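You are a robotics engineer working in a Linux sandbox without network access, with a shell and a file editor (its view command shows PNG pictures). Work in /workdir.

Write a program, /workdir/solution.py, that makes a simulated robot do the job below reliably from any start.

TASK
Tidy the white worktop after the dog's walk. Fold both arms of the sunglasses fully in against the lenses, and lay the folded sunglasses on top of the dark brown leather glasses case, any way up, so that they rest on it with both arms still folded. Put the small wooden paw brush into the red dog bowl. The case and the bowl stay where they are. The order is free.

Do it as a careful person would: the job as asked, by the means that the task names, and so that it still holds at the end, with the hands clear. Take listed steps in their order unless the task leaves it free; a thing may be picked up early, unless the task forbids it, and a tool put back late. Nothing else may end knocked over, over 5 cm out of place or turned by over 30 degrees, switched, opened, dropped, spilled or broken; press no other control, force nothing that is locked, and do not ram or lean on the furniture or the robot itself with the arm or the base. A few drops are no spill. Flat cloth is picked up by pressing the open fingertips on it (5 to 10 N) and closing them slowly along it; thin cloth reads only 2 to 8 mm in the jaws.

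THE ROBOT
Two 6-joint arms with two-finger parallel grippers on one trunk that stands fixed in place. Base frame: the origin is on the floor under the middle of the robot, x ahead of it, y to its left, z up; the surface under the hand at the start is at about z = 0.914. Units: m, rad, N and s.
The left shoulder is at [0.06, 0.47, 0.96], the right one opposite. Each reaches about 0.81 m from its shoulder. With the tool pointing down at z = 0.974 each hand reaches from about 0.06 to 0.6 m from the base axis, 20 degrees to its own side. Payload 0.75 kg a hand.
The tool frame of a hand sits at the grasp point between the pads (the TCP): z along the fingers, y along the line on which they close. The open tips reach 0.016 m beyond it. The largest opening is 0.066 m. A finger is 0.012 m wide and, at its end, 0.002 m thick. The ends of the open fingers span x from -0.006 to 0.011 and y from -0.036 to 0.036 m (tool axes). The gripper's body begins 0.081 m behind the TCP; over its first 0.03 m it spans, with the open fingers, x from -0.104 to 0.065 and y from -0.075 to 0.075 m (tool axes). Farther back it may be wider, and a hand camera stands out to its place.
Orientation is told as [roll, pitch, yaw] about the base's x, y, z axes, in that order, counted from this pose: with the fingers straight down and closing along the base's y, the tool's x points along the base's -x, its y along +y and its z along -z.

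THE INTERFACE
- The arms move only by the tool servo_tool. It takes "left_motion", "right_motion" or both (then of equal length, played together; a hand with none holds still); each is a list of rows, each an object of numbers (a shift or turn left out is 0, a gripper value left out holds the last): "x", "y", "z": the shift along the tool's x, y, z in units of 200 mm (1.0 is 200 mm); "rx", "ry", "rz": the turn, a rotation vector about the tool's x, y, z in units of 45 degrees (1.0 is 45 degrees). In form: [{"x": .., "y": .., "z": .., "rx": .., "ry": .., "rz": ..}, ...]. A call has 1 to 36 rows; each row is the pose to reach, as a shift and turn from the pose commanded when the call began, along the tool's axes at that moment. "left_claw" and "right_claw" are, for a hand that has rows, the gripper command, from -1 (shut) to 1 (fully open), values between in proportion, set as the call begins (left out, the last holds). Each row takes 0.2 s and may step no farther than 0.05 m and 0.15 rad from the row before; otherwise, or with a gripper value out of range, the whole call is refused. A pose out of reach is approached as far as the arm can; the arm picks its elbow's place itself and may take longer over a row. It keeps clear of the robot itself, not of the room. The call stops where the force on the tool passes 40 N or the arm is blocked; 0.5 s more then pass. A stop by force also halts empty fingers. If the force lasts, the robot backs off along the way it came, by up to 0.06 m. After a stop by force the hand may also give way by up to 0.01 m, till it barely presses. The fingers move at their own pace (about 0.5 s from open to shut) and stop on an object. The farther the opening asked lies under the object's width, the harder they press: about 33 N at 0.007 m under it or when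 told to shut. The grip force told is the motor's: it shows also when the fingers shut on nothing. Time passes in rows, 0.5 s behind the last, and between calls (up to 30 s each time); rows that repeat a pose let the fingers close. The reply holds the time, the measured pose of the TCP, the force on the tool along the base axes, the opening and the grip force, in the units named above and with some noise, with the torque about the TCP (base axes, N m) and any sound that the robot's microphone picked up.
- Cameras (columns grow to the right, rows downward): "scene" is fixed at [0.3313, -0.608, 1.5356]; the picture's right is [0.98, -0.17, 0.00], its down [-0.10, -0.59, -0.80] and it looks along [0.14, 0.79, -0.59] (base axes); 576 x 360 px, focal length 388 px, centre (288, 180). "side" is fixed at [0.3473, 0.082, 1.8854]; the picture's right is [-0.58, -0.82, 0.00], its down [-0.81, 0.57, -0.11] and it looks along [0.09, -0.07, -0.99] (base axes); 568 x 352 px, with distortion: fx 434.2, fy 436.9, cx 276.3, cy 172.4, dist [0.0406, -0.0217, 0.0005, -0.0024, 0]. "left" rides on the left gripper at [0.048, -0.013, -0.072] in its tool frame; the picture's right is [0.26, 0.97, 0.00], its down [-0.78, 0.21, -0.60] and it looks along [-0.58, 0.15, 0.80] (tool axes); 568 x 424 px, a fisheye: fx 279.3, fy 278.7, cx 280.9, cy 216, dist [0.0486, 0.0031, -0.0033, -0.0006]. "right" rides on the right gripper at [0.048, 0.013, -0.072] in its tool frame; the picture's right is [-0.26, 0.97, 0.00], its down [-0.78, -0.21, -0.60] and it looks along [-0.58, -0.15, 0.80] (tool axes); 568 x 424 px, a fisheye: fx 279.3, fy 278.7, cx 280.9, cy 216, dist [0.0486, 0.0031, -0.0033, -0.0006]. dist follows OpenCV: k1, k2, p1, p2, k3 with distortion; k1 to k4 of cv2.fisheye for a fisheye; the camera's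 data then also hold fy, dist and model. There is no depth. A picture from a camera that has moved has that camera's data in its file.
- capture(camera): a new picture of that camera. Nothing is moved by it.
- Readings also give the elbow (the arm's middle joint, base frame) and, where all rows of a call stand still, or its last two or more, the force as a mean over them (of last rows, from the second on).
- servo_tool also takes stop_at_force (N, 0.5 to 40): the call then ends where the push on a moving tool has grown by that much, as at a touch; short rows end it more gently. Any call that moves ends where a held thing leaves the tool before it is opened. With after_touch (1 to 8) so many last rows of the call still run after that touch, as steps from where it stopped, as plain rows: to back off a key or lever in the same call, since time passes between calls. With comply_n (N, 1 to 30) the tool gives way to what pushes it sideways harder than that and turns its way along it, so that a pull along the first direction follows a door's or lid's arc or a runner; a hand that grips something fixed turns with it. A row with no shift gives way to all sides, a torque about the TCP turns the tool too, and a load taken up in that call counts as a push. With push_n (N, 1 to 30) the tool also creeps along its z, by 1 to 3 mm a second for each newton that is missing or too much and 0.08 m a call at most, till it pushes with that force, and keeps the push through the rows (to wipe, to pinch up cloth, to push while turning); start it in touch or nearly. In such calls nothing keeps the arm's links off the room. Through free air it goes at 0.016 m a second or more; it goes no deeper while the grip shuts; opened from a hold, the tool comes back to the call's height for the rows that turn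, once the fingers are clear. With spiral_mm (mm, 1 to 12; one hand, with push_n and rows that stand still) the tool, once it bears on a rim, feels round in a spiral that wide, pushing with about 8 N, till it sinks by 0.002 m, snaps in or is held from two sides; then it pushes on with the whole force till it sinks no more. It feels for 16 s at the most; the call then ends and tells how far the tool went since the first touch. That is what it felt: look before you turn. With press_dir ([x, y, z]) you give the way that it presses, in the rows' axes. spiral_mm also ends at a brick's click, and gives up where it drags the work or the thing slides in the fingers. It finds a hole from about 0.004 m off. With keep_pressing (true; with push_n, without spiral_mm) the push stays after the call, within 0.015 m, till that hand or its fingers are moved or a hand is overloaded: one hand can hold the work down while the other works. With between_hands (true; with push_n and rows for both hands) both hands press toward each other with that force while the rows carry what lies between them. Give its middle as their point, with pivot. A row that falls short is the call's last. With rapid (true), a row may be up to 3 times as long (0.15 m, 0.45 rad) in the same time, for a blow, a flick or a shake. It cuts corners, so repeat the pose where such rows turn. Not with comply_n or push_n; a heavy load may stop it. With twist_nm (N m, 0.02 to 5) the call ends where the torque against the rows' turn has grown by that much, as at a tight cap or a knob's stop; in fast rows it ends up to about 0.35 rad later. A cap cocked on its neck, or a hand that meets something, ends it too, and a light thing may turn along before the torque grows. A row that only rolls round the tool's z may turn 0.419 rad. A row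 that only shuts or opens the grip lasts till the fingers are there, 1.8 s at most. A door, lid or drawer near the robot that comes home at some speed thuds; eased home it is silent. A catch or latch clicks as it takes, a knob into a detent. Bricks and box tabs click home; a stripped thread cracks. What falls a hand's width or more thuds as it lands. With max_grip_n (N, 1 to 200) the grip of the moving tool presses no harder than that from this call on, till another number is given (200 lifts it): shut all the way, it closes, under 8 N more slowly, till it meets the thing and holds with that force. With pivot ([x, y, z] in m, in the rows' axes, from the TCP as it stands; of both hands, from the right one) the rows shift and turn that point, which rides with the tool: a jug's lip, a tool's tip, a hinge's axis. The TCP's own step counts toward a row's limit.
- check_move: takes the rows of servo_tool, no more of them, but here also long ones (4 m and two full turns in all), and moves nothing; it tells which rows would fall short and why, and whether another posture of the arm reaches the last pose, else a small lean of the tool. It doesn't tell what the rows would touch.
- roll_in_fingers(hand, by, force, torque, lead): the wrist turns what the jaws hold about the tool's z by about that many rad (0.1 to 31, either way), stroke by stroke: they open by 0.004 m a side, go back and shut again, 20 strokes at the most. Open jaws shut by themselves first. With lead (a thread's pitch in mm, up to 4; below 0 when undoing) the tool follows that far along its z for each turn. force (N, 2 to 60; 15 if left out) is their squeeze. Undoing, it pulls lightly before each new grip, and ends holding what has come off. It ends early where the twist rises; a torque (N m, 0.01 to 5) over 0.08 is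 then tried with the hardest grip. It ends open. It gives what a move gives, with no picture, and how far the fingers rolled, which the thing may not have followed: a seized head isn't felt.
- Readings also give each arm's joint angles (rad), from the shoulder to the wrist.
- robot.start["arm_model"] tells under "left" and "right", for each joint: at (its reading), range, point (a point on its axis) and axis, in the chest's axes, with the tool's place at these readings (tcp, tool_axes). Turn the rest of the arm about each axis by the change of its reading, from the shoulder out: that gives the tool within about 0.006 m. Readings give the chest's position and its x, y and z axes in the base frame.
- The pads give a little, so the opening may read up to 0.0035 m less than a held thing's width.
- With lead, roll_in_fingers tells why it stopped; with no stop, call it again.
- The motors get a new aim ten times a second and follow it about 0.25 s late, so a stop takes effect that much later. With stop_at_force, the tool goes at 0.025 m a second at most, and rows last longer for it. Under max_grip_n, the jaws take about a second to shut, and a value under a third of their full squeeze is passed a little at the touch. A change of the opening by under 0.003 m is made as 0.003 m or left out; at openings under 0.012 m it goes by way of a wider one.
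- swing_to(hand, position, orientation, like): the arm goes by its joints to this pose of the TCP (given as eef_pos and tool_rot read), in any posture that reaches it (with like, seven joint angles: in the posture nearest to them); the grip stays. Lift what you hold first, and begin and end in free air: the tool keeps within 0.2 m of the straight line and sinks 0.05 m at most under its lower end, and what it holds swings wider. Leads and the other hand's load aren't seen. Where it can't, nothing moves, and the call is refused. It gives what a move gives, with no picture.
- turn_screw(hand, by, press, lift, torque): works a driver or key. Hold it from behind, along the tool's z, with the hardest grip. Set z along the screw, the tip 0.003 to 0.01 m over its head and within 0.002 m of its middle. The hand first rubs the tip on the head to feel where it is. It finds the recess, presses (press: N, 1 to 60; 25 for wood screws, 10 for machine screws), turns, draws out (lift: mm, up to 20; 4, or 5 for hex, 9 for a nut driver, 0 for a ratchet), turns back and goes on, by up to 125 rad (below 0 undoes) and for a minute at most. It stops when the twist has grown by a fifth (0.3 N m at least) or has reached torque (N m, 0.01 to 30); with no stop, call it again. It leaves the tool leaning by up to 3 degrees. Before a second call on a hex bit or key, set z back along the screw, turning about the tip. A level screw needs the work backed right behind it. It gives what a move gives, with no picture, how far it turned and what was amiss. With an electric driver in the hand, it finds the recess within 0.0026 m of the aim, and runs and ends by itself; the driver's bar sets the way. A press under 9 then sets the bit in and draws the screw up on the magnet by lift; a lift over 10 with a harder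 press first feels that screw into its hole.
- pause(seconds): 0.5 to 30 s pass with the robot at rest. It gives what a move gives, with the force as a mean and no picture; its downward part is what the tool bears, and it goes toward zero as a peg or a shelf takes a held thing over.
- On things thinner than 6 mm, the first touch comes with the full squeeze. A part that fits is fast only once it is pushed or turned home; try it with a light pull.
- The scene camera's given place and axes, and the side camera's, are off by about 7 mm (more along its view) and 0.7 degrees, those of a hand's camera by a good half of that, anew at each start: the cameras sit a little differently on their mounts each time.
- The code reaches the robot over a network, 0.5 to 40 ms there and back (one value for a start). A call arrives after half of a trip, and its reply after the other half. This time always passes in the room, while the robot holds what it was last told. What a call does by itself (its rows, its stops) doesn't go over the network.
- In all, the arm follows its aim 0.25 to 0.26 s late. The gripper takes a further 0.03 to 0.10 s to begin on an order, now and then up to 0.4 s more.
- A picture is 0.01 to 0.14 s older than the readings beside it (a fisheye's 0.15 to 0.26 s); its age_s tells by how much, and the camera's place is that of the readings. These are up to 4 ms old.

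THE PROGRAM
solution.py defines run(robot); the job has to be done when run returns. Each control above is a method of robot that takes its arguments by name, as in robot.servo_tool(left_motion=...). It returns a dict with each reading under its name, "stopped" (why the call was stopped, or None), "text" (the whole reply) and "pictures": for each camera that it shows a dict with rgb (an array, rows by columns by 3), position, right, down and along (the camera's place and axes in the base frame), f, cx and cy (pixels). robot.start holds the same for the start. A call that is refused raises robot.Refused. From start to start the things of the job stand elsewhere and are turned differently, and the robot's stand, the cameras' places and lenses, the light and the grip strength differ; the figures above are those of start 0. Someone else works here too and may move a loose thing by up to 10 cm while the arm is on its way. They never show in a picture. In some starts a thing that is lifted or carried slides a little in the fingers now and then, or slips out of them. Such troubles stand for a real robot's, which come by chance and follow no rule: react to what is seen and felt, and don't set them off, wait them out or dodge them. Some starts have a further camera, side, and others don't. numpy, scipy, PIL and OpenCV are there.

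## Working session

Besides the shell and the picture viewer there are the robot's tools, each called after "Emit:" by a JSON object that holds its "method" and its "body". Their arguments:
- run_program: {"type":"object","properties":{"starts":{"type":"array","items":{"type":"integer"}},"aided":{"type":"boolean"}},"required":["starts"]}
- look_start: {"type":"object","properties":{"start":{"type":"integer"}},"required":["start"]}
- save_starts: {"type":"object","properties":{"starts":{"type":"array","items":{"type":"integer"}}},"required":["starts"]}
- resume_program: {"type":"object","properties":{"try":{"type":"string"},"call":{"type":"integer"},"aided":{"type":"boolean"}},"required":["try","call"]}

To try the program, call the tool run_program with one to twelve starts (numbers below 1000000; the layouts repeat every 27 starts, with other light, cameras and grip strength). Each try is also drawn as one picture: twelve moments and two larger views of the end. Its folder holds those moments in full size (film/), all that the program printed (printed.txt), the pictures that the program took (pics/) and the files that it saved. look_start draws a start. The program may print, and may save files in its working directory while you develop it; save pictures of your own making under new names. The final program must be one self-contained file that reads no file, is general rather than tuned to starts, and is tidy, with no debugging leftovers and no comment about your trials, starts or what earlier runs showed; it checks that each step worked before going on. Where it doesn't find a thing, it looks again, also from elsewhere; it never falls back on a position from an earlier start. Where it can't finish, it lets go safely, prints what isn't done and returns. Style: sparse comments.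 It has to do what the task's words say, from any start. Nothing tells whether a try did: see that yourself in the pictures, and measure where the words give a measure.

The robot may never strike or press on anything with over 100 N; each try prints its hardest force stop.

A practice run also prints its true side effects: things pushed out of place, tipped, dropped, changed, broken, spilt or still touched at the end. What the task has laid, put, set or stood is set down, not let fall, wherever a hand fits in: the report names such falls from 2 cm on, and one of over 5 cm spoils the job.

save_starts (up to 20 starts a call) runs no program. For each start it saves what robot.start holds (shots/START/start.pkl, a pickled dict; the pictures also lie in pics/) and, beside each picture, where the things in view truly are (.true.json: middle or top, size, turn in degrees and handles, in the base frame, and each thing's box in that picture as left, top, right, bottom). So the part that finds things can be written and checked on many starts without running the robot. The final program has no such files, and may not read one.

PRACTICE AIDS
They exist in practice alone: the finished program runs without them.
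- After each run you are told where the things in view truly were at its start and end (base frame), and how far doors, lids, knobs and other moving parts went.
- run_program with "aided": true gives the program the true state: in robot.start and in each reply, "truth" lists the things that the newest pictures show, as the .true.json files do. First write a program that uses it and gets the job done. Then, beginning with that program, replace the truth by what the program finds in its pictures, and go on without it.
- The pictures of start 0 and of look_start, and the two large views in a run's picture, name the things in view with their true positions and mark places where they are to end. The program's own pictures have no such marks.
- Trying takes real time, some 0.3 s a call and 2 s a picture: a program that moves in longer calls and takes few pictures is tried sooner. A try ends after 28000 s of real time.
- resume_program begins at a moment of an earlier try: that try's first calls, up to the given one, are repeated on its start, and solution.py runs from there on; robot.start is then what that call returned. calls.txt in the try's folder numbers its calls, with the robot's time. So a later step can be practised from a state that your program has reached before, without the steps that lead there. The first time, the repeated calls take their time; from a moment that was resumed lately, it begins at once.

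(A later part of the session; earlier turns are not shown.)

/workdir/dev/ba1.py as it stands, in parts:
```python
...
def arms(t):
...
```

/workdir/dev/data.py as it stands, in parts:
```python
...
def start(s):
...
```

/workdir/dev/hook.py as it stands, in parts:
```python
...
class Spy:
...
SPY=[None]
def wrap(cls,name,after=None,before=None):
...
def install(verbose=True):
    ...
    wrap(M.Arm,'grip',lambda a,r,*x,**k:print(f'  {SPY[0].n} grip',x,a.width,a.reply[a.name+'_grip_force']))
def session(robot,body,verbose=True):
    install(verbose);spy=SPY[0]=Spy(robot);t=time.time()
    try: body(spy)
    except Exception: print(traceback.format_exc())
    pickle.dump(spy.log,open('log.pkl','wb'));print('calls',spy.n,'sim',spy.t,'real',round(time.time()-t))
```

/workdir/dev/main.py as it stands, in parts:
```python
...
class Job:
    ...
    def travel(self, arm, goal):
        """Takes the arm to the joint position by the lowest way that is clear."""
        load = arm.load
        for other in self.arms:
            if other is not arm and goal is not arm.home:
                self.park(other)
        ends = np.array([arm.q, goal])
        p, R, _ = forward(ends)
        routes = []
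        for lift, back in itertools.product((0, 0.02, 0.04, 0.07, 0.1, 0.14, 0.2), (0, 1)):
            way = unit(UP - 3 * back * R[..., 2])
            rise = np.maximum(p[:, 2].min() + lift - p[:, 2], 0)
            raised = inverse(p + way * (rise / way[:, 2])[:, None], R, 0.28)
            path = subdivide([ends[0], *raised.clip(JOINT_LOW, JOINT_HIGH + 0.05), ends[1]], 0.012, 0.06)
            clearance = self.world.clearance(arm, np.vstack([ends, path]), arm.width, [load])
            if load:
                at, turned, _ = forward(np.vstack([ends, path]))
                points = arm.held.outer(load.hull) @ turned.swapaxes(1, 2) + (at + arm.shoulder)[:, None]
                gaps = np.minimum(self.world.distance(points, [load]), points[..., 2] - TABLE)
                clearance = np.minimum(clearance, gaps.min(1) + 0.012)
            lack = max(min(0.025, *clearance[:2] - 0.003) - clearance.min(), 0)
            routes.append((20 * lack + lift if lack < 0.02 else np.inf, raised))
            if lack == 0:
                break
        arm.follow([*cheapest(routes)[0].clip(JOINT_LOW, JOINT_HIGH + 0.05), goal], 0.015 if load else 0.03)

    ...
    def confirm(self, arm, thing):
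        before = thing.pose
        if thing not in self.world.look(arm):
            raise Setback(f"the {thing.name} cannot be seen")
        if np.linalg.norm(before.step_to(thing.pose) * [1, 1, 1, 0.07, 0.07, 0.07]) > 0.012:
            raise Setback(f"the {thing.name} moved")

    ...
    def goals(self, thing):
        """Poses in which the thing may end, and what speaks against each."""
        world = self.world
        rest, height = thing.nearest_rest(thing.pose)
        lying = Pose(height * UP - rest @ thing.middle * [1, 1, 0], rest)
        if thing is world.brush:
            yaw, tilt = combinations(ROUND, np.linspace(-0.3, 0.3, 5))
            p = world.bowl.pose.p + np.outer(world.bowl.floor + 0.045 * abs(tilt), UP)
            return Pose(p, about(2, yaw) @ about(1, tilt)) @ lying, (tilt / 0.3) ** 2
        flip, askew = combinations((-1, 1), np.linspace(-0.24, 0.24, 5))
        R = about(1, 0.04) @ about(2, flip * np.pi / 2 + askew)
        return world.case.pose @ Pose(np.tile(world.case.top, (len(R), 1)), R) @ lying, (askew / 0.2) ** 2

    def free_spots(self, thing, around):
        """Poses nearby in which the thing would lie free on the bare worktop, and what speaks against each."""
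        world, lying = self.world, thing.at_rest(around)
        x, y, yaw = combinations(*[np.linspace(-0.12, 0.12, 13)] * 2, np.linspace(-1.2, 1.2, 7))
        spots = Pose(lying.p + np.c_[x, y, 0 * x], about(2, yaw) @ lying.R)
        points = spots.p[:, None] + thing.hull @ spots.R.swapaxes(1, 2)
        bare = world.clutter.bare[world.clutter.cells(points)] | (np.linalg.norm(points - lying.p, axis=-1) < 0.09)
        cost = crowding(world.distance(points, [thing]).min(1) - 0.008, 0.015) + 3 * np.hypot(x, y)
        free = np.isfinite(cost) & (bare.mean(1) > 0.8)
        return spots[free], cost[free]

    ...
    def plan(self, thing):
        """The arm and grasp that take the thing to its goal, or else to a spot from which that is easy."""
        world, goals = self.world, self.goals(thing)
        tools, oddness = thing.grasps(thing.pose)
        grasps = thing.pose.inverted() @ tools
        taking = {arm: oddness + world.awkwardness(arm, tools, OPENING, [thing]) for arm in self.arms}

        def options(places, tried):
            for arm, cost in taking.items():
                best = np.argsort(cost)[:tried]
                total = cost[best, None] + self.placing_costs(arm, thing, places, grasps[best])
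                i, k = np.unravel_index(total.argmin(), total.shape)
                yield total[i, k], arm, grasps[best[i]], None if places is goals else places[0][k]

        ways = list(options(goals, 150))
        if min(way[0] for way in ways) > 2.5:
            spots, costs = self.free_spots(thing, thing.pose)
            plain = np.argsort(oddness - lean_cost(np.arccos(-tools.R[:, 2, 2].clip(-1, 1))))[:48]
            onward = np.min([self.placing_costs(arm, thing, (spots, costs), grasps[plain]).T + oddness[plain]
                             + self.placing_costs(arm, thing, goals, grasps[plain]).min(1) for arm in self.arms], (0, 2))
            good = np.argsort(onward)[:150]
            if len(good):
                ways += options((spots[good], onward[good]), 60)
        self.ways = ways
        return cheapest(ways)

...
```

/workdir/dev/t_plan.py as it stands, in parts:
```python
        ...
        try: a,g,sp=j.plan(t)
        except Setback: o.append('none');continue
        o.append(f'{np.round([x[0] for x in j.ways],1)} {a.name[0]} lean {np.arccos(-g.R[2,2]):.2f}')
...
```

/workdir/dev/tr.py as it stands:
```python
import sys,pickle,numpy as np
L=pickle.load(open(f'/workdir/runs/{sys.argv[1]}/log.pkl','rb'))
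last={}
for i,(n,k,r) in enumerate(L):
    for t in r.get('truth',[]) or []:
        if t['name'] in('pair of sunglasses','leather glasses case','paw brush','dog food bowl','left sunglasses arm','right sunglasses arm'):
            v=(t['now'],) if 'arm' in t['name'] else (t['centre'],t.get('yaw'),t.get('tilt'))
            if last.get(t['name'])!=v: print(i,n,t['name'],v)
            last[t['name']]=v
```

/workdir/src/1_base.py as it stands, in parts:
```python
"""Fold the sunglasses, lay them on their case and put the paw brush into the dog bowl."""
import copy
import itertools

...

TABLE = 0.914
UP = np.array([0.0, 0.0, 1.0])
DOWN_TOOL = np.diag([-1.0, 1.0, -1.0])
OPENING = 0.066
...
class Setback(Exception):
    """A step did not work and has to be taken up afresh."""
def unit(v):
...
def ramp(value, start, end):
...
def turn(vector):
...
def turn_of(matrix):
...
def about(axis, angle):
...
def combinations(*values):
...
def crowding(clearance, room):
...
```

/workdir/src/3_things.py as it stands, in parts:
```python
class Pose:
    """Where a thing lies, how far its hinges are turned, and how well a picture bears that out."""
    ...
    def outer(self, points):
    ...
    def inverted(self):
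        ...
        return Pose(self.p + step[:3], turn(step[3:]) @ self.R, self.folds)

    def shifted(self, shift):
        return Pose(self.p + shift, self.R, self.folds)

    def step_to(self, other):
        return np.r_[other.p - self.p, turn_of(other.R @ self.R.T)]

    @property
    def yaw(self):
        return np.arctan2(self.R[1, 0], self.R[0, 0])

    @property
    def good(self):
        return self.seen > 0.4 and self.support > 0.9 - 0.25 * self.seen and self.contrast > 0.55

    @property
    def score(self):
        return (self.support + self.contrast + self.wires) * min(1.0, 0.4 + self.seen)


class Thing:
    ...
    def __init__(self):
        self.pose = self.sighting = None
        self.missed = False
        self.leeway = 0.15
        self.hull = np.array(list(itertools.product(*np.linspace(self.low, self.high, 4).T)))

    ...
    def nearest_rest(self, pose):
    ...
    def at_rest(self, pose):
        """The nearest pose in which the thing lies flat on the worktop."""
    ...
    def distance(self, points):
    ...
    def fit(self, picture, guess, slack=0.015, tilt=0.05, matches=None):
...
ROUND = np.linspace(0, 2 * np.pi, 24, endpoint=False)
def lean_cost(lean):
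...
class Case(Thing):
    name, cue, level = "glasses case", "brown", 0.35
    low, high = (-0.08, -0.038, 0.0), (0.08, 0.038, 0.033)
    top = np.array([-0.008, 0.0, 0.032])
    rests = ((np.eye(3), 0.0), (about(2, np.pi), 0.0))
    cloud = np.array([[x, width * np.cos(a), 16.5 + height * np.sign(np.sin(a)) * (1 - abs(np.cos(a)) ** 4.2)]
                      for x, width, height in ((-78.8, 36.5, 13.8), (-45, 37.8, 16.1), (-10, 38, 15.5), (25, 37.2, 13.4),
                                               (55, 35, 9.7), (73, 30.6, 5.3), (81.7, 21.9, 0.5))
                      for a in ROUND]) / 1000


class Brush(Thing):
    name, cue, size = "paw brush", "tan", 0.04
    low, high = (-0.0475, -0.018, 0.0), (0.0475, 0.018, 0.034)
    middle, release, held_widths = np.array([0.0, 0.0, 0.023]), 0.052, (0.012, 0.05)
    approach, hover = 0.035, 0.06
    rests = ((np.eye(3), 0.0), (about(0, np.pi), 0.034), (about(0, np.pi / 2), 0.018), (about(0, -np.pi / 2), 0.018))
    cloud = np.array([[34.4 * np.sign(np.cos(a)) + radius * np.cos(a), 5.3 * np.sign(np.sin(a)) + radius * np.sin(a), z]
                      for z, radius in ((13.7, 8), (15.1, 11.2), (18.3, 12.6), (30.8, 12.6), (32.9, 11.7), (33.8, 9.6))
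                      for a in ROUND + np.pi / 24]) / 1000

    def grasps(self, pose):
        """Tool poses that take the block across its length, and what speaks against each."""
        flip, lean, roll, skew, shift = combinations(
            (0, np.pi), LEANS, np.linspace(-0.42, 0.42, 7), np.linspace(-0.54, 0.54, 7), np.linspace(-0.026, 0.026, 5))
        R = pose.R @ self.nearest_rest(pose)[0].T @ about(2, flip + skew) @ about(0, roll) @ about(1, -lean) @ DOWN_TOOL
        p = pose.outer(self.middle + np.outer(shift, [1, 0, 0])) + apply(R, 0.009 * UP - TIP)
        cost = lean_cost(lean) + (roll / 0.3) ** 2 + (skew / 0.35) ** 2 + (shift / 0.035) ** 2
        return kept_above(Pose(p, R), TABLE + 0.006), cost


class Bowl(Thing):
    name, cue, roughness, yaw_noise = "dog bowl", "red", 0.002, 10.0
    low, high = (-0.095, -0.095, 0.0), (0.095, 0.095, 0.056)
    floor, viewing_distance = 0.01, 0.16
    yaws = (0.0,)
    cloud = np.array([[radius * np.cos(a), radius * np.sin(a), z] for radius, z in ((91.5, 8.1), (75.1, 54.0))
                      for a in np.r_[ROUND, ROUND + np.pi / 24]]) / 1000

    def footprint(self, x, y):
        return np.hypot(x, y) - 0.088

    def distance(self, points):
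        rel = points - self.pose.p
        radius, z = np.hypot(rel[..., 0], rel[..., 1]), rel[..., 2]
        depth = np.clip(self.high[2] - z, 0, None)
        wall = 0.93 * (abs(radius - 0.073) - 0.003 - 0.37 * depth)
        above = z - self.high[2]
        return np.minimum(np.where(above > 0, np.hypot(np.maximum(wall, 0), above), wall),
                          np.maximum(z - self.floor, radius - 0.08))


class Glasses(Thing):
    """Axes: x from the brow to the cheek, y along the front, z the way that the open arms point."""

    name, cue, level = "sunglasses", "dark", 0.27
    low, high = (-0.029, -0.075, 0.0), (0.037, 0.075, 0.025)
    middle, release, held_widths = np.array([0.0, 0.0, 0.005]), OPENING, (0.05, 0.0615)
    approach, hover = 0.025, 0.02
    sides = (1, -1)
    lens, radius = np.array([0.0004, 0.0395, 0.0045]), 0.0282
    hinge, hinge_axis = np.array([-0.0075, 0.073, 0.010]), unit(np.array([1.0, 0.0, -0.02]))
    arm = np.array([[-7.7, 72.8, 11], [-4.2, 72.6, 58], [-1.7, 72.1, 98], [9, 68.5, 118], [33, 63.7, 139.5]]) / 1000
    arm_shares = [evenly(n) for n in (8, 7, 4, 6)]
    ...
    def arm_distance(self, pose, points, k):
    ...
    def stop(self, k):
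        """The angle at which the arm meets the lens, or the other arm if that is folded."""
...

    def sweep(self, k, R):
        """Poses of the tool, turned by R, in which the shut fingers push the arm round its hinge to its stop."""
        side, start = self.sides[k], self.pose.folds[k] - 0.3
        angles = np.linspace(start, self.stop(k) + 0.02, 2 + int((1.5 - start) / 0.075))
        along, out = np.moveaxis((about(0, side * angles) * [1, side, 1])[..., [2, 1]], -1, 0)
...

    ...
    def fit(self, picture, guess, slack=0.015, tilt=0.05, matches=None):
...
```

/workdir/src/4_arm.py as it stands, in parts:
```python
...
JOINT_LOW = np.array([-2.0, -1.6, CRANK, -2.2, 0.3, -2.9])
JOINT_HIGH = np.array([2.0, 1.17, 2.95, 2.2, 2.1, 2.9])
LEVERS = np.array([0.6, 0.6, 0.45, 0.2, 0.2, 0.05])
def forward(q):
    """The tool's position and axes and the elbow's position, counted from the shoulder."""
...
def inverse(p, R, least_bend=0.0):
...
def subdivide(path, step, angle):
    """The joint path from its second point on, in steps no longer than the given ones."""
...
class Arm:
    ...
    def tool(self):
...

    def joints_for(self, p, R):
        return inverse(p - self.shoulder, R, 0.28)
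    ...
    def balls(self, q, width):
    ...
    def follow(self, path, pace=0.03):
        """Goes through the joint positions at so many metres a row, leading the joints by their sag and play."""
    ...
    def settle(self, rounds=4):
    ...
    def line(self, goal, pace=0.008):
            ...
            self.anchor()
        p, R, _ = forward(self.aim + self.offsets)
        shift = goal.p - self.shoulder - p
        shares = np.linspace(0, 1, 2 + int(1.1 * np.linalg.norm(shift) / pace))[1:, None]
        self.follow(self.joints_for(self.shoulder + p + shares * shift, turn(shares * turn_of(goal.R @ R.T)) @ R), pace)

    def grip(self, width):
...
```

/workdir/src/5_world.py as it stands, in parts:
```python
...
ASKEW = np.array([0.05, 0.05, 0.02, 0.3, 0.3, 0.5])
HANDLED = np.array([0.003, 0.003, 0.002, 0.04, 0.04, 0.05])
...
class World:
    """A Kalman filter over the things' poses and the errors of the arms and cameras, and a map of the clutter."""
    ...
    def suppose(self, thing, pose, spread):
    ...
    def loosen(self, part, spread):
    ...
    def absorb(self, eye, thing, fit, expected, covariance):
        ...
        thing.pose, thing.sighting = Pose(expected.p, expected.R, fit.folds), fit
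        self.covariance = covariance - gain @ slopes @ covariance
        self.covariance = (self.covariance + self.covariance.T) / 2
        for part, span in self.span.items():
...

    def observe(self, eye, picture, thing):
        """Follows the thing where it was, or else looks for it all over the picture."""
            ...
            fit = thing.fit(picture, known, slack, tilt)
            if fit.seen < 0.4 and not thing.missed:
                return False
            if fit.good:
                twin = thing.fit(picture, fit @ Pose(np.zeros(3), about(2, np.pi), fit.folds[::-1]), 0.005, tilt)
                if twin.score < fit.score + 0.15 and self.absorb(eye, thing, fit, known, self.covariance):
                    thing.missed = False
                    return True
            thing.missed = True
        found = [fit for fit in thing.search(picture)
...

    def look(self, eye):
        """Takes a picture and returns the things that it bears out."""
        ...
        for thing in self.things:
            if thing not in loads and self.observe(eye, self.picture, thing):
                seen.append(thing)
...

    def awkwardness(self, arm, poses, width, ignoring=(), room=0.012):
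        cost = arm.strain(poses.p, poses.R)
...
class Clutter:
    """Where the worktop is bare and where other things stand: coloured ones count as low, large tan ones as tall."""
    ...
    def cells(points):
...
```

View /workdir/dev/a.png

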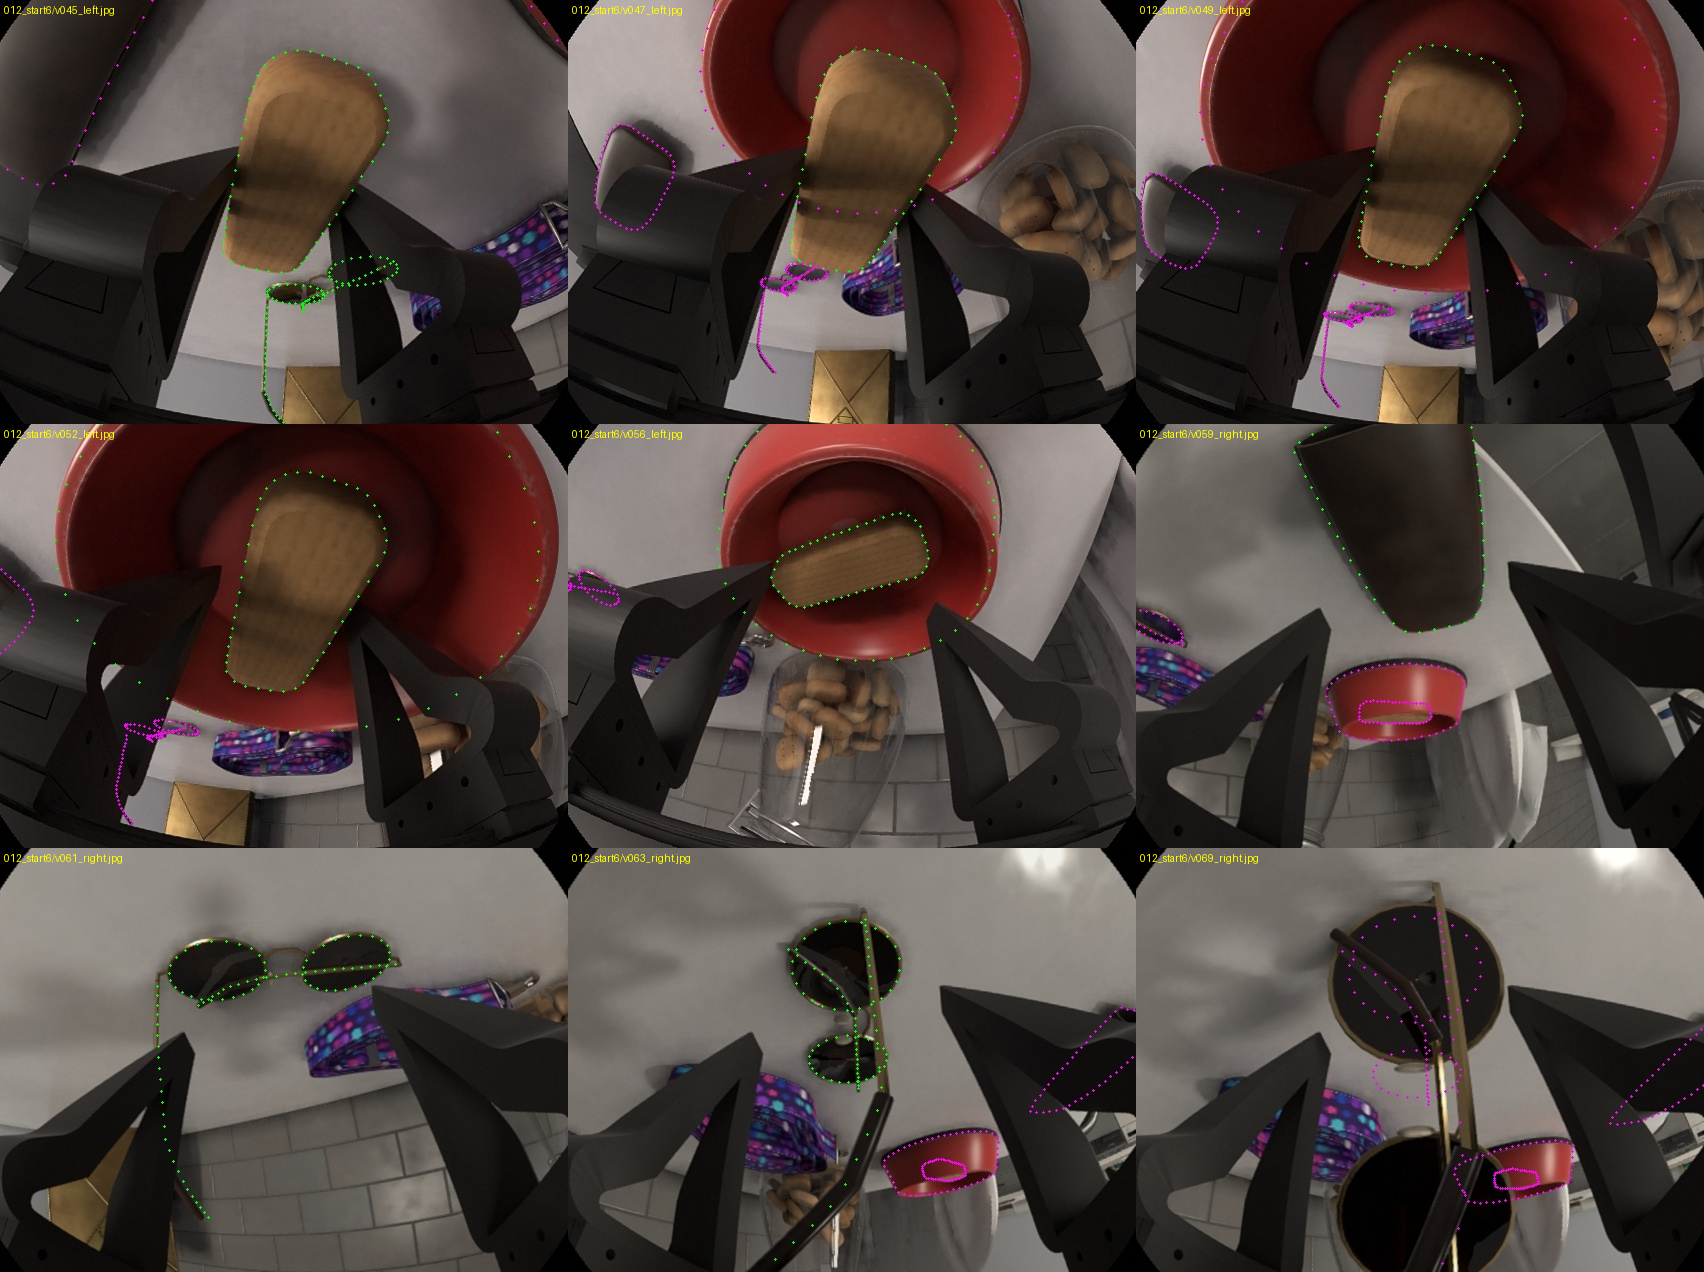

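```bash
cd /workdir
cat > src/6_job.py <<'EOF'


def backed_off(pose, gap):
    return pose.shifted(-gap * pose.R[..., 2])


def apart(one, other):
    return np.linalg.norm(one.step_to(other) * [1, 1, 1, 0.07, 0.07, 0.07])


def cheapest(options):
    cost, *choice = min(options, key=lambda option: option[0], default=[np.inf])
    if not np.isfinite(cost):
        raise Setback("no hand can get there")
    return choice


class Hands:
    """Moving about, looking, picking up and setting down."""

    def __init__(self, robot):
        self.world = World(robot)
        self.arms = self.world.arms
        self.origin = None

    def travel(self, arm, goal):
        """Takes the arm to the joint position by the lowest way that is clear."""
        for other in self.arms:
            if other is not arm and goal is not arm.home:
                self.park(other)
        ends = np.array([arm.q, goal])
        p, R, _ = forward(ends)
        routes = []
        for lift, back in itertools.product((0, 0.02, 0.04, 0.06, 0.08, 0.11, 0.15, 0.2), (0, 1)):
            way = unit(UP - 3 * back * R[..., 2])
            rise = np.maximum(p[:, 2].min() + lift - p[:, 2], 0)
            raised = inverse(p + way * (rise / way[:, 2])[:, None], R, 0.28).clip(JOINT_LOW, JOINT_HIGH + 0.05)
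            path = np.vstack([ends, subdivide([ends[0], *raised, ends[1]], 0.012, 0.06)])
            clearance = self.world.clearance(arm, path, arm.width, [arm.load])
            if arm.load:
                clearance = np.c_[clearance, self.world.load_clearance(arm, path)]
            lack = max((np.minimum(clearance[:2].min(0) - 0.003, 0.022) - clearance).max(), 0)
            routes.append((20 * lack + lift if lack < 0.02 else np.inf, raised))
            if lack == 0:
                break
        arm.follow([*cheapest(routes)[0].repeat(2, 0), goal], 0.015 if arm.load else 0.03)

    def go_to(self, arm, pose):
        self.travel(arm, arm.joints_for(pose.p, pose.R))

    def park(self, arm):
        if (abs(arm.q - arm.home) * LEVERS).max() > 0.04:
            self.travel(arm, arm.home)

    def views(self, arms, point, distance, facing=None):
        """Has a hand camera look at the point from one place after another, and yields the things seen."""
        heading, lean, farther = combinations(np.arange(-1.6, 1.7, 0.2), np.arange(0.1, 0.85, 0.1), (0, 0.03, 0.06, 0.1))
        R = about(2, heading) @ about(1, -lean) @ DOWN_TOOL
        cost = 2 * (lean - 0.3) ** 2 + 8 * farther
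        if facing is not None:
            cost += 50 * ramp(abs(np.cos(heading - facing)) * np.sin(lean + 0.25), 0.6, 0) ** 2
        poses = Pose(point - (distance + farther)[:, None] * R[..., 2], R)
        for _ in range(3):
            costs = [cost + self.world.awkwardness(arm, poses, OPENING, [arm.load], 0.04) for arm in arms]
            arm, pose = cheapest((each.min(), arm, poses[each.argmin()]) for arm, each in zip(arms, costs))
            cost += 8 * ramp(np.linalg.norm(poses.p - pose.p, axis=1), 0.07, 0)
            self.go_to(arm, pose)
            if arm.width < 0.064 and not arm.load:
                arm.grip(OPENING)
            yield self.world.look(arm)

    def inspect(self, thing, arms):
        """Gets a close view of the thing, and of the sunglasses' arms as well."""
        hinged = thing is self.world.glasses
        for _ in range(3):
            before, arms_seen = thing.pose, 0
            for seen in self.views(arms, before.p, thing.viewing_distance, before.yaw if hinged else None):
                if thing not in seen:
                    for camera in self.world.cameras:
                        self.world.look(camera)
                elif hinged:
                    arms_seen = np.maximum(arms_seen, thing.sighting.arms_seen)
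                if np.linalg.norm(thing.pose.p - before.p) > 0.03:
                    break
                if thing in seen and not (hinged and arms_seen.min() < 0.3):
                    return
            else:
                break
        thing.lost = True
        raise Setback(f"no clear view of the {thing.name}")

    def confirm(self, arm, thing):
        before = thing.pose
        if thing not in self.world.look(arm, thing):
            raise Setback(f"lost sight of the {thing.name}")
        if apart(before, thing.pose) > 0.01:
            raise Setback(f"the {thing.name} moved")

    def survey(self):
        """Looks with the fixed cameras, and with the hands from above the worktop while a thing is lost."""
        world, pictures = self.world, []
        for arm in self.arms:
            self.park(arm)
        for camera in world.cameras:
            world.look(camera)
            pictures.append(world.picture)
        for x, y in ((0.45, -0.08), (0.45, -0.3), (0.45, 0.1), (0.35, 0.25), (0.55, 0.2)):
            if any(thing.lost for thing in world.things):
                with contextlib.suppress(Setback):
                    next(self.views([self.arms[y > 0]], np.array([x, y, TABLE]), 0.24))
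        world.clutter = Clutter(pictures, [thing for thing in world.things if thing.pose is not None])

    @staticmethod
    def check_hold(arm):
        if not arm.load.held_widths[0] < arm.width < arm.load.held_widths[1]:
            raise Setback(f"no proper hold of the {arm.load.name}")

    def pick(self, arm, thing, grasp):
        self.go_to(arm, backed_off(thing.pose @ grasp, 0.06))
        self.confirm(arm, thing)
        arm.line(backed_off(thing.pose @ grasp, thing.approach), 0.006)
        self.confirm(arm, thing)
        arm.line(backed_off(thing.pose @ grasp, thing.approach - 0.012), 0.005)
        arm.settle()
        arm.line(thing.pose @ grasp, 0.004)
        self.confirm(arm, thing)
        arm.grip(0.0)
        self.origin, arm.load, arm.held = thing.pose, thing, arm.tool.inverted() @ thing.pose
        self.check_hold(arm)
        arm.line(arm.tool.shifted(0.018 * UP), 0.005)
        self.world.look(arm)
        self.check_hold(arm)

    def placing_costs(self, arm, thing, places, grasps):
        """For each of the grasps, what speaks against each of the places."""
        ignoring = [thing, self.world.case] if thing is self.world.glasses else [thing]
        return self.world.awkwardness(arm, places[0] @ grasps[:, None], thing.release, ignoring) + places[1]

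    def put(self, arm, places, base=None):
        """Sets the load down in the best of the places, looking at it and at its base on the way."""
        world, thing = self.world, arm.load

        def target(inertia):
            poses, costs = places()
            costs = costs + inertia * np.linalg.norm(turn_of(poses.R @ (arm.tool @ arm.held).R.T), axis=1)
            costs = self.placing_costs(arm, thing, (poses, costs), arm.held.inverted()[None])[0]
            return poses[cheapest(zip(costs, itertools.count()))[0]] @ arm.held.inverted()

        for _ in range(4):
            goal = target(0.1)
            self.go_to(arm, goal.shifted((base.hover if base else 0.02) * UP))
            self.check_hold(arm)
            if base not in world.look(arm, base) + [None]:
                self.inspect(base, [arm])
            elif apart(goal, target(3)) < 0.012:
                break
        else:
            self.go_to(arm, target(0.1).shifted((base.hover if base else 0.02) * UP))
        arm.line(target(3).shifted(0.01 * UP), 0.006)
        arm.settle(2)
        world.look(arm)
        self.check_hold(arm)
        arm.line(target(9).shifted(0.001 * UP), 0.004)
        self.let_go(arm)

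    def let_go(self, arm):
        thing, arm.load = arm.load, None
        self.world.suppose(thing, arm.tool @ arm.held, 3 * HANDLED)
        arm.grip(thing.release)
        arm.line(backed_off(arm.aimed, 0.035), 0.005)

    def free_spots(self, thing, around):
        """Poses nearby in which the thing would lie free on the bare worktop, and what speaks against each."""
        world, lying = self.world, thing.at_rest(around)
        x, y, yaw = combinations(*[np.linspace(-0.12, 0.12, 13)] * 2, np.linspace(-1.2, 1.2, 7))
        spots = Pose(lying.p + np.c_[x, y, 0 * x], about(2, yaw) @ lying.R)
        points = spots.p[:, None] + thing.hull @ spots.R.swapaxes(1, 2)
        bare = world.clutter.bare[world.clutter.cells(points)] | (np.linalg.norm(points - lying.p, axis=-1) < 0.09)
        cost = crowding(world.distance(points, [thing]).min(1) - 0.006, 0.015) + 3 * np.hypot(x, y)
        free = np.isfinite(cost) & (bare.mean(1) > 0.8) | (np.abs([x, y, yaw]).max(0) < 1e-6)
        return spots[free], np.minimum(cost[free], 5)

    def recover(self):
        """Sets down what is held and draws the hands back from the things."""
        world = self.world
        for arm in self.arms:
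            thing = arm.load
            if thing:
                arm.grip(0.0)
                pose = arm.tool @ arm.held
                if arm.width < 0.001:
                    arm.load, thing.missed = None, True
                    world.suppose(thing, thing.at_rest(pose), ASKEW)
                elif apart(pose, self.origin) < 0.005:
                    self.let_go(arm)
                else:
                    spots = self.free_spots(thing, self.origin)
                    self.put(arm, lambda: spots)
            if world.clearance(arm, arm.q, arm.width) < 0.008:
                arm.line(backed_off(arm.tool, 0.035), 0.005)
EOF
cat > src/7_job.py <<'EOF'


class Job(Hands):
    def fold(self):
        """Pushes the next arm of the sunglasses round its hinge with the shut fingers."""
        world, glasses = self.world, self.world.glasses
        self.inspect(glasses, self.arms)
        while glasses.open_arms:
            k, before = glasses.open_arms[0], glasses.pose.folds.sum()
            arm, sweep = self.plan_fold(k)
            if not arm.finger_views:
                self.inspect(glasses, [arm])
            arm.grip(0.0)
            self.go_to(arm, glasses.pose @ sweep[0])
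            self.confirm(arm, glasses)
            poses = glasses.pose @ sweep
            arm.follow(arm.joints_for(poses.p, poses.R), 0.007)
            arm.settle(1)
            glasses.pose.folds[k] = glasses.stop(k)
            world.loosen(glasses, 1.5 * HANDLED)
            arm.line(backed_off(poses[-1], 0.015).shifted(0.03 * UP))
            self.inspect(glasses, [arm])
            if glasses.open_arms and glasses.pose.folds.sum() < before + 0.1:
                raise Setback("an arm of the sunglasses did not fold")

    def plan_fold(self, k):
        world, glasses, options = self.world, self.world.glasses, []
        for heading, lean, roll in itertools.product(np.arange(-0.8, 0.9, 0.2), (0.5, 0.65, 0.8), (-0.25, 0, 0.25)):
            sweep = glasses.sweep(k, about(0, roll) @ about(2, heading) @ about(1, -lean) @ DOWN_TOOL)
            poses = glasses.pose @ sweep
            for arm in self.arms:
                cost = world.awkwardness(arm, poses, 0.0, [glasses]).max()
                centres, radii = arm.balls(arm.joints_for(poses.p, poses.R), 0.0)
                cost += crowding((glasses.arm_distance(glasses.pose, centres, 1 - k) - radii)[:, radii > 0.008].min(), 0.012)
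                options.append((cost + heading ** 2 + 3 * (lean - 0.75) ** 2 + 3 * roll ** 2, arm, sweep))
        return cheapest(options)

    def goals(self, thing):
        """Poses in which the thing may end, and what speaks against each."""
        world = self.world
        rest, height = thing.nearest_rest(thing.pose)
        lying = Pose(height * UP - rest @ thing.middle * [1, 1, 0], rest)
        if thing is world.brush:
            yaw, tilt = combinations(ROUND, np.linspace(-0.3, 0.3, 5))
            p = world.bowl.pose.p + np.outer(world.bowl.floor + 0.045 * abs(tilt), UP)
            return Pose(p, about(2, yaw) @ about(1, tilt)) @ lying, (tilt / 0.3) ** 2
        flip, askew = combinations((-1, 1), np.linspace(-0.24, 0.24, 5))
        R = about(1, 0.04) @ about(2, flip * np.pi / 2 + askew)
        return world.case.pose @ Pose(np.tile(world.case.top, (len(R), 1)), R) @ lying, (askew / 0.2) ** 2

    def plan(self, thing):
        """The arm and grasp that take the thing to its goal, or else to a spot from which that is easy."""
        world, goals = self.world, self.goals(thing)
        tools, oddness = thing.grasps(thing.pose)
        grasps = thing.pose.inverted() @ tools
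        taking = {arm: oddness + world.awkwardness(arm, tools, OPENING, [thing]) for arm in self.arms}

        def options(places, tried):
            for arm, cost in taking.items():
                best = np.argsort(cost)[:tried]
                total = cost[best, None] + self.placing_costs(arm, thing, places, grasps[best])
                i, k = np.unravel_index(total.argmin(), total.shape)
                yield total[i, k], arm, grasps[best[i]], None if places is goals else places[0][k]

        ways = list(options(goals, 150))
        if min(way[0] for way in ways) > 3:
            spots, costs = self.free_spots(thing, thing.pose)
            plain = np.argsort(oddness - lean_cost(np.arccos(-tools.R[:, 2, 2].clip(-1, 1))))[:48]
            onward = np.min([self.placing_costs(arm, thing, (spots, costs), grasps[plain]).T + oddness[plain]
                             + self.placing_costs(arm, thing, goals, grasps[plain]).min(1) for arm in self.arms], (0, 2))
            good = np.argsort(onward)[:150]
            ways += options((spots[good], onward[good]), 60)
        self.ways = ways
        return cheapest(ways)

    def transfer(self, thing, base):
        arm = self.plan(thing)[0]
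        self.inspect(base, self.arms)
        self.inspect(thing, [arm])
        if thing is self.world.glasses and thing.open_arms:
            return
        arm, grasp, spot = self.plan(thing)
        self.pick(arm, thing, grasp)
        if spot is None:
            self.put(arm, lambda: self.goals(thing), base)
        else:
            self.put(arm, lambda: (spot[None], np.zeros(1)))
        self.inspect(thing, [arm])

    def undone(self):
        """What is not done yet, each with the step that does it."""
        bowl, glasses, case, brush = self.world.things
        steps = {}
        if glasses.lost or glasses.open_arms:
            steps["folding the sunglasses"] = self.fold, (), [glasses]
        for thing, base, words in ((brush, bowl, "putting the brush into the bowl"),
                                   (glasses, case, "laying the sunglasses on the case")):
            if thing.lost or base.lost or not base.bears(thing):
                steps[words] = self.transfer, (thing, base), [thing, base]
        return steps

    def attempt(self, step, *arguments):
        try:
            step(*arguments)
            return True
        except (Setback, self.world.robot.Refused) as setback:
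            print("Setback:", setback)
        for _ in range(3):
            with contextlib.suppress(Setback, self.world.robot.Refused):
                self.recover()
                break
        return False

    def run(self):
        tries = collections.Counter()
        self.attempt(self.survey)
        while steps := [(words, step) for words, step in self.undone().items() if tries[words] < TRIES]:
            words, (step, arguments, things) = steps[0]
            tries[words] += 1
            if not any(thing.lost for thing in things):
                self.attempt(step, *arguments)
            if any(thing.lost for thing in things) or not self.undone():
                self.attempt(self.survey)
        for arm in self.arms:
            self.attempt(self.park, arm)
        for words in self.undone():
            print("Not done:", words)


def run(robot):
    Job(robot).run()
EOF
git init -q 2>/dev/null; mv src/6_job.py src/6_hands.py
python - <<'EOF'
def sub(p,*pairs):
    s=open(p).read()
    for a,b in pairs:
        assert s.count(a)==1,(p,a,s.count(a))
        s=s.replace(a,b)
    open(p,'w').write(s)
open('dev/ed.py','w').write('''def sub(p,*pairs):
    s=open(p).read()
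    for a,b in pairs:
        assert s.count(a)==1,(p,a,s.count(a))
        s=s.replace(a,b)
    open(p,'w').write(s)
def between(p,a,b,new):
    s=open(p).read();i=s.index(a);j=s.index(b,i) if b else len(s)
    open(p,'w').write(s[:i]+new+s[j:])
''')
sub('src/1_base.py',("import copy\n","import collections\nimport contextlib\nimport copy\n"),("TABLE = 0.914\n","TRIES = 3\nTABLE = 0.914\n"))
sub('src/3_things.py',
("        self.missed = False\n","        self.missed = self.lost = True\n"),
("return self.seen > 0.4 and self.support","return self.seen > 0.2 and self.support"),
("    approach, hover = 0.035, 0.06\n","    approach = 0.037\n"),
("    approach, hover = 0.025, 0.02\n","    approach = 0.025\n"),
("    top = np.array([-0.008, 0.0, 0.032])\n","    top, hover = np.array([-0.008, 0.0, 0.032]), 0.025\n"),
("""                      for a in ROUND]) / 1000

""","""                      for a in ROUND]) / 1000

    def bears(self, thing):
        lying = self.pose.inverted() @ thing.pose
        return (abs(lying.outer(thing.middle) - self.top - 0.01 * UP) < [0.035, 0.02, 0.02]).all() and abs(lying.R[2, 2]) > 0.85

"""),
("    floor, viewing_distance = 0.01, 0.16\n","    floor, hover, viewing_distance = 0.01, 0.068, 0.16\n"),
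("""        return np.hypot(x, y) - 0.088
""","""        return np.hypot(x, y) - 0.088

    def bears(self, thing):
        x, y, z = thing.pose.outer(thing.hull.mean(0)) - self.pose.p
        return np.hypot(x, y) < 0.04 and z < 0.05
"""),
('''    def sweep(self, k, R):''','''    @property
    def open_arms(self):
        """The arms that are not folded in yet, the lower one first."""
        folds = self.pose.folds
        return [k for k in ((0, 1) if folds[0] > folds[1] - 0.1 else (1, 0)) if folds[k] < self.stop(k) - 0.075]

    def sweep(self, k, R):'''),
("self.stop(k) + 0.02, 2 +","self.stop(k) + 0.035, 2 +"))
sub('src/4_arm.py',('''    def joints_for(self, p, R):''','''    @property
    def aimed(self):
        p, R, _ = forward(self.aim + self.offsets)
        return Pose(p + self.shoulder, R)

    def joints_for(self, p, R):'''),
('''        p, R, _ = forward(self.aim + self.offsets)
        shift = goal.p - self.shoulder - p
        shares = np.linspace(0, 1, 2 + int(1.1 * np.linalg.norm(shift) / pace))[1:, None]
        self.follow(self.joints_for(self.shoulder + p + shares * shift, turn(shares * turn_of(goal.R @ R.T)) @ R), pace)
''','''        start = self.aimed
        step = start.step_to(goal)
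        steps = np.linspace(0, step, 2 + int(1.1 * np.linalg.norm(step[:3]) / pace))[1:]
        self.follow(self.joints_for(start.p + steps[:, :3], turn(steps[:, 3:]) @ start.R), pace)
'''))
sub('src/5_world.py',
("def observe(self, eye, picture, thing):","def observe(self, eye, picture, thing, wanted):"),
("if fit.seen < 0.4 and not thing.missed:","if fit.seen < 0.4 and not (wanted or thing.missed):"),
("            if fit.good:\n                twin","            if fit.good and (wanted or fit.seen > 0.4):\n                twin"),
("""self.covariance):
                    thing.missed = False
                    return True""","""self.covariance):
                    return True"""),
("""                thing.missed = False
                self.fresh = spread
""",""),
("        self.covariance = covariance - gain @ slopes @ covariance\n","        thing.missed = thing.lost = False\n        self.covariance = covariance - gain @ slopes @ covariance\n"),
("def look(self, eye):","def look(self, eye, wanted=None):"),
("self.observe(eye, self.picture, thing):","self.observe(eye, self.picture, thing, thing is wanted):"),
('''    def awkwardness(self''','''    def load_clearance(self, arm, q):
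        p, R, _ = forward(q)
        points = arm.held.outer(arm.load.hull) @ R.swapaxes(1, 2) + (p + arm.shoulder)[:, None]
        return np.minimum(self.distance(points, [arm.load]), points[..., 2] - TABLE + 0.01).min(1)

    def awkwardness(self'''))
EOF
sh dev/build.sh
cat > solution.py <<'EOF'
import sys
sys.path.insert(0,'/workdir/dev')
from hook import *
def run(robot): session(robot,M.run)
EOF
python - <<'EOF'
import sys;sys.path.insert(0,'/workdir/dev')
from ed import *
sub('/workdir/dev/hook.py',("def session(robot,body,verbose=True):\n    install(verbose);spy=SPY[0]=Spy(robot);t=time.time()\n    try: body(spy)\n    except Exception: print(traceback.format_exc())\n",
'''    for n in('fold','transfer','pick','put','recover','survey'): wrap(M.Job,n,before=lambda j,*a,n=n:print(SPY[0].n,n.upper(),*[getattr(x,'name','') for x in a]))
    wrap(M.Job,'plan',lambda j,r,t:print('  plan',np.round([w[0] for w in j.ways],1),r[0].name,'grasp',(r[1].p*1e3).round(),r[1].R[:,1:].T.round(2).tolist(),None if r[2] is None else r[2].p.round(3)))
def session(robot,body,verbose=True):
    import io,contextlib
    install(verbose);spy=SPY[0]=Spy(robot);t=time.time();out=io.StringIO()
    with contextlib.redirect_stdout(out):
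        try: body(spy)
        except Exception: print('\\n'.join('ERR '+l for l in traceback.format_exc().splitlines()[-7:]))
    open('full.txt','w').write(out.getvalue())
    print('\\n'.join(l[:200] for l in out.getvalue().splitlines() if l.startswith(('Setback','Not done','ERR','   !!'))))
'''))
EOF
cat dev/hook.py | tail -18
```

```text
    if getattr(M,'hooked',0): return
    M.hooked=1
    wrap(M.World,'look',looked)
    if verbose:
        wrap(M.Arm,'follow',lambda a,r,*x,**k:print(f'  {SPY[0].n} follow',a.name,(a.tool.p*1e3).round(),'lag',lag(a),'t',SPY[0].t))
        wrap(M.Arm,'settle',lambda a,r,*x,**k:print(f'  {SPY[0].n} settle',lag(a),a.reply[a.name+'_contact_force']))
    wrap(M.Arm,'grip',lambda a,r,*x,**k:print(f'  {SPY[0].n} grip',x,a.width,a.reply[a.name+'_grip_force']))
    for n in('fold','transfer','pick','put','recover','survey'): wrap(M.Job,n,before=lambda j,*a,n=n:print(SPY[0].n,n.upper(),*[getattr(x,'name','') for x in a]))
    wrap(M.Job,'plan',lambda j,r,t:print('  plan',np.round([w[0] for w in j.ways],1),r[0].name,'grasp',(r[1].p*1e3).round(),r[1].R[:,1:].T.round(2).tolist(),None if r[2] is None else r[2].p.round(3)))
def session(robot,body,verbose=True):
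    import io,contextlib
    install(verbose);spy=SPY[0]=Spy(robot);t=time.time();out=io.StringIO()
    with contextlib.redirect_stdout(out):
        try: body(spy)
        except Exception: print('\n'.join('ERR '+l for l in traceback.format_exc().splitlines()[-7:]))
    open('full.txt','w').write(out.getvalue())
    print('\n'.join(l[:200] for l in out.getvalue().splitlines() if l.startswith(('Setback','Not done','ERR','   !!'))))
    pickle.dump(spy.log,open('log.pkl','wb'));print('calls',spy.n,'sim',spy.t,'real',round(time.time()-t))
```

Emit:
{"method": "run_program", "body": {"starts": [6,9,25], "aided": true}}

```text
start 6: the program ran to its end; ended at 350 s after 173 calls; force stops 0; side effects: none; picture: runs/013_start6/film.png
truly, at the start (base frame, m): left sunglasses arm middle [0.48, -0.009, 0.997], turned to 0.0 degrees (shut 0.0, open 87.0); right sunglasses arm middle [0.484, -0.15, 0.997], turned to 0.0 degrees (shut 0.0, open 87.0); pair of sunglasses middle [0.48, -0.079, 0.917], turned -88.0 degrees; leather glasses case middle [0.362, 0.086, 0.93], turned 56.0 degrees; paw brush middle [0.474, 0.057, 0.931], turned -91.0 degrees; dog food bowl middle [0.56, 0.233, 0.941], turned -88.0 degrees; jar clasp middle [0.709, 0.124, 1.08], turned to 0.0 degrees (shut 0.0, open 75.0)
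truly, at the end (base frame, m): left sunglasses arm middle [0.357, 0.082, 0.958], turned to 87.0 degrees (shut 0.0, open 87.0); right sunglasses arm middle [0.357, 0.081, 0.965], turned to 81.8 degrees (shut 0.0, open 87.0); pair of sunglasses middle [0.356, 0.082, 0.95], turned -120.0 degrees; leather glasses case middle [0.362, 0.086, 0.93], turned 56.0 degrees; paw brush middle [0.56, 0.233, 0.941], turned -60.0 degrees; dog food bowl middle [0.56, 0.233, 0.941], turned -88.0 degrees; right drawer middle [0.579, -0.477, 0.741], slid to 0.0 (shut 0.0, open 0.42)
truly, parts that move: left sunglasses arm turns from 0 (shut) to 87 (open) degrees: 0 at the start, 0 to 87 on the way, 87 at the end; right sunglasses arm turns from 0 (shut) to 87 (open) degrees: 0 at the start, 0 to 81.8 on the way, 81.8 at the end; jar clasp turns from 0 (shut) to 75 (open) degrees: 0 at the start, 0 to 0 on the way, 0 at the end; right drawer slides from 0 (shut) to 420 (open) mm: 0 at the start, 0 to 0 on the way, 0 at the end; left drawer slides from 0 (shut) to 420 (open) mm: 0 at the start, 0 to 0 on the way, 0 at the end; crate bolt slides from 0 (shut) to 43 (open) mm: 0 at the start, 0 to 0 on the way, 0 at the end; treat jar lid turns from 0 (shut) to 150 (open) degrees: -0 at the start, -0 to -0 on the way, -0 at the end
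Setback: no clear view of the sunglasses
Not done: folding the sunglasses
Not done: laying the sunglasses on the case
calls 173 sim 350.5 real 393

start 9: the program ran to its end; ended at 276 s after 148 calls; force stops 0; side effects: none; picture: runs/013_start9/film.png
truly, at the start (base frame, m): left sunglasses arm middle [0.43, 0.057, 0.997], turned to 0.0 degrees (shut 0.0, open 87.0); right sunglasses arm middle [0.424, -0.084, 0.997], turned to 0.0 degrees (shut 0.0, open 87.0); pair of sunglasses middle [0.425, -0.014, 0.917], turned -92.0 degrees; leather glasses case middle [0.321, 0.115, 0.93], turned -84.0 degrees; paw brush middle [0.514, 0.162, 0.931], turned 60.0 degrees; dog food bowl middle [0.477, 0.356, 0.941], turned 159.0 degrees; jar clasp middle [0.667, 0.172, 1.08], turned to 0.0 degrees (shut 0.0, open 75.0); brass post box middle [0.699, -0.617, 1.093], turned -145.0 degrees; snap hook middle [0.62, 0.153, 0.931], turned -124.0 degrees; post box lid middle [0.695, -0.612, 1.274], turned to -0.0 degrees (shut 0.0, open 115.0); treat jar lid middle [0.697, 0.199, 1.131], turned to -0.0 degrees (shut 0.0, open 150.0)
truly, at the end (base frame, m): left sunglasses arm middle [0.361, 0.029, 0.943], turned to 87.0 degrees (shut 0.0, open 87.0); right sunglasses arm middle [0.361, 0.026, 0.949], turned to 81.8 degrees (shut 0.0, open 87.0); pair of sunglasses middle [0.361, 0.031, 0.935], turned -43.0 degrees; leather glasses case middle [0.322, 0.115, 0.93], turned -84.0 degrees; paw brush middle [0.479, 0.356, 0.941], turned 104.0 degrees; dog food bowl middle [0.477, 0.356, 0.941], turned 159.0 degrees; right drawer middle [0.496, -0.418, 0.741], slid to 0.0 (shut 0.0, open 0.42)
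truly, parts that move: left sunglasses arm turns from 0 (shut) to 87 (open) degrees: 0 at the start, 0 to 87 on the way, 87 at the end; right sunglasses arm turns from 0 (shut) to 87 (open) degrees: 0 at the start, 0 to 81.8 on the way, 81.8 at the end; jar clasp turns from 0 (shut) to 75 (open) degrees: 0 at the start, 0 to 0 on the way, 0 at the end; post box lid turns from 0 (shut) to 115 (open) degrees: -0 at the start, -0 to -0 on the way, -0 at the end; treat jar lid turns from 0 (shut) to 150 (open) degrees: -0 at the start, -0 to -0 on the way, -0 at the end; right drawer slides from 0 (shut) to 420 (open) mm: 0 at the start, 0 to 0 on the way, 0 at the end; left drawer slides from 0 (shut) to 420 (open) mm: 0 at the start, 0 to 0 on the way, 0 at the end; crate bolt slides from 0 (shut) to 43 (open) mm: 0 at the start, 0 to 0 on the way, 0 at the end
   !! 79 stopped in row 12 (left hand): the held thing left the tool; the commanded pose is now the measured one {'stopped in row 12 (left hand)': 'the held thing left the tool; the commanded pose is 
Setback: the left arm stopped: stopped in row 12 (left hand): the held thing left the tool; the commanded pose is now the measured one
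Setback: no clear view of the sunglasses
Setback: no clear view of the sunglasses
Setback: no clear view of the sunglasses
Setback: no clear view of the sunglasses
Not done: folding the sunglasses
Not done: laying the sunglasses on the case
calls 148 sim 275.3 real 328

start 25: the program ran to its end; ended at 234 s after 104 calls; force stops 0; side effects: none; picture: runs/013_start25/film.png
truly, at the start (base frame, m): left sunglasses arm middle [0.413, 0.04, 0.997], turned to 0.0 degrees (shut 0.0, open 87.0); right sunglasses arm middle [0.41, -0.101, 0.997], turned to 0.0 degrees (shut 0.0, open 87.0); pair of sunglasses middle [0.409, -0.03, 0.917], turned -91.0 degrees; leather glasses case middle [0.305, 0.11, 0.93], turned -100.0 degrees; paw brush middle [0.464, 0.115, 0.931], turned 173.0 degrees; dog food bowl middle [0.507, 0.277, 0.941], turned -91.0 degrees; jar clasp middle [0.649, 0.159, 1.08], turned to 0.0 degrees (shut 0.0, open 75.0); lead loop clamp middle [0.626, -0.024, 0.931], turned 62.0 degrees; snap hook middle [0.602, 0.14, 0.931], turned -123.0 degrees; dotted dog lead middle [0.621, 0.023, 0.93], its own corners [[0.585, 0.101, 0.915], [0.624, -0.023, 0.915], [0.623, -0.023, 0.945], [0.585, 0.102, 0.945]], 19% lying open; treat jar lid middle [0.678, 0.186, 1.131], turned to -0.0 degrees (shut 0.0, open 150.0); dog biscuit middle [0.661, 0.191, 1.021], turned -40.0 degrees; dog biscuit middle [0.656, 0.203, 0.998], turned 81.0 degrees
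truly, at the end (base frame, m): left sunglasses arm middle [0.41, -0.031, 0.927], turned to 85.4 degrees (shut 0.0, open 87.0); right sunglasses arm middle [0.41, -0.101, 0.997], turned to 0.0 degrees (shut 0.0, open 87.0); pair of sunglasses middle [0.409, -0.031, 0.917], turned -91.0 degrees; leather glasses case middle [0.305, 0.11, 0.93], turned -100.0 degrees; paw brush middle [0.507, 0.276, 0.941], turned 120.0 degrees; dog food bowl middle [0.507, 0.277, 0.941], turned -91.0 degrees; right drawer middle [0.486, -0.433, 0.741], slid to 0.0 (shut 0.0, open 0.42)
truly, parts that move: left sunglasses arm turns from 0 (shut) to 87 (open) degrees: 0 at the start, 0 to 85.4 on the way, 85.4 at the end; right sunglasses arm turns from 0 (shut) to 87 (open) degrees: 0 at the start, 0 to 0 on the way, 0 at the end; jar clasp turns from 0 (shut) to 75 (open) degrees: 0 at the start, 0 to 0 on the way, 0 at the end; treat jar lid turns from 0 (shut) to 150 (open) degrees: -0 at the start, -0 to -0 on the way, -0 at the end; right drawer slides from 0 (shut) to 420 (open) mm: 0 at the start, 0 to 0 on the way, 0 at the end; left drawer slides from 0 (shut) to 420 (open) mm: 0 at the start, 0 to 0 on the way, 0 at the end; crate bolt slides from 0 (shut) to 43 (open) mm: 0 at the start, 0 to 0 on the way, 0 at the end
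Setback: lost sight of the sunglasses
Setback: lost sight of the sunglasses
Setback: lost sight of the sunglasses
Not done: folding the sunglasses
Not done: laying the sunglasses on the case
calls 104 sim 234.0 real 261
```

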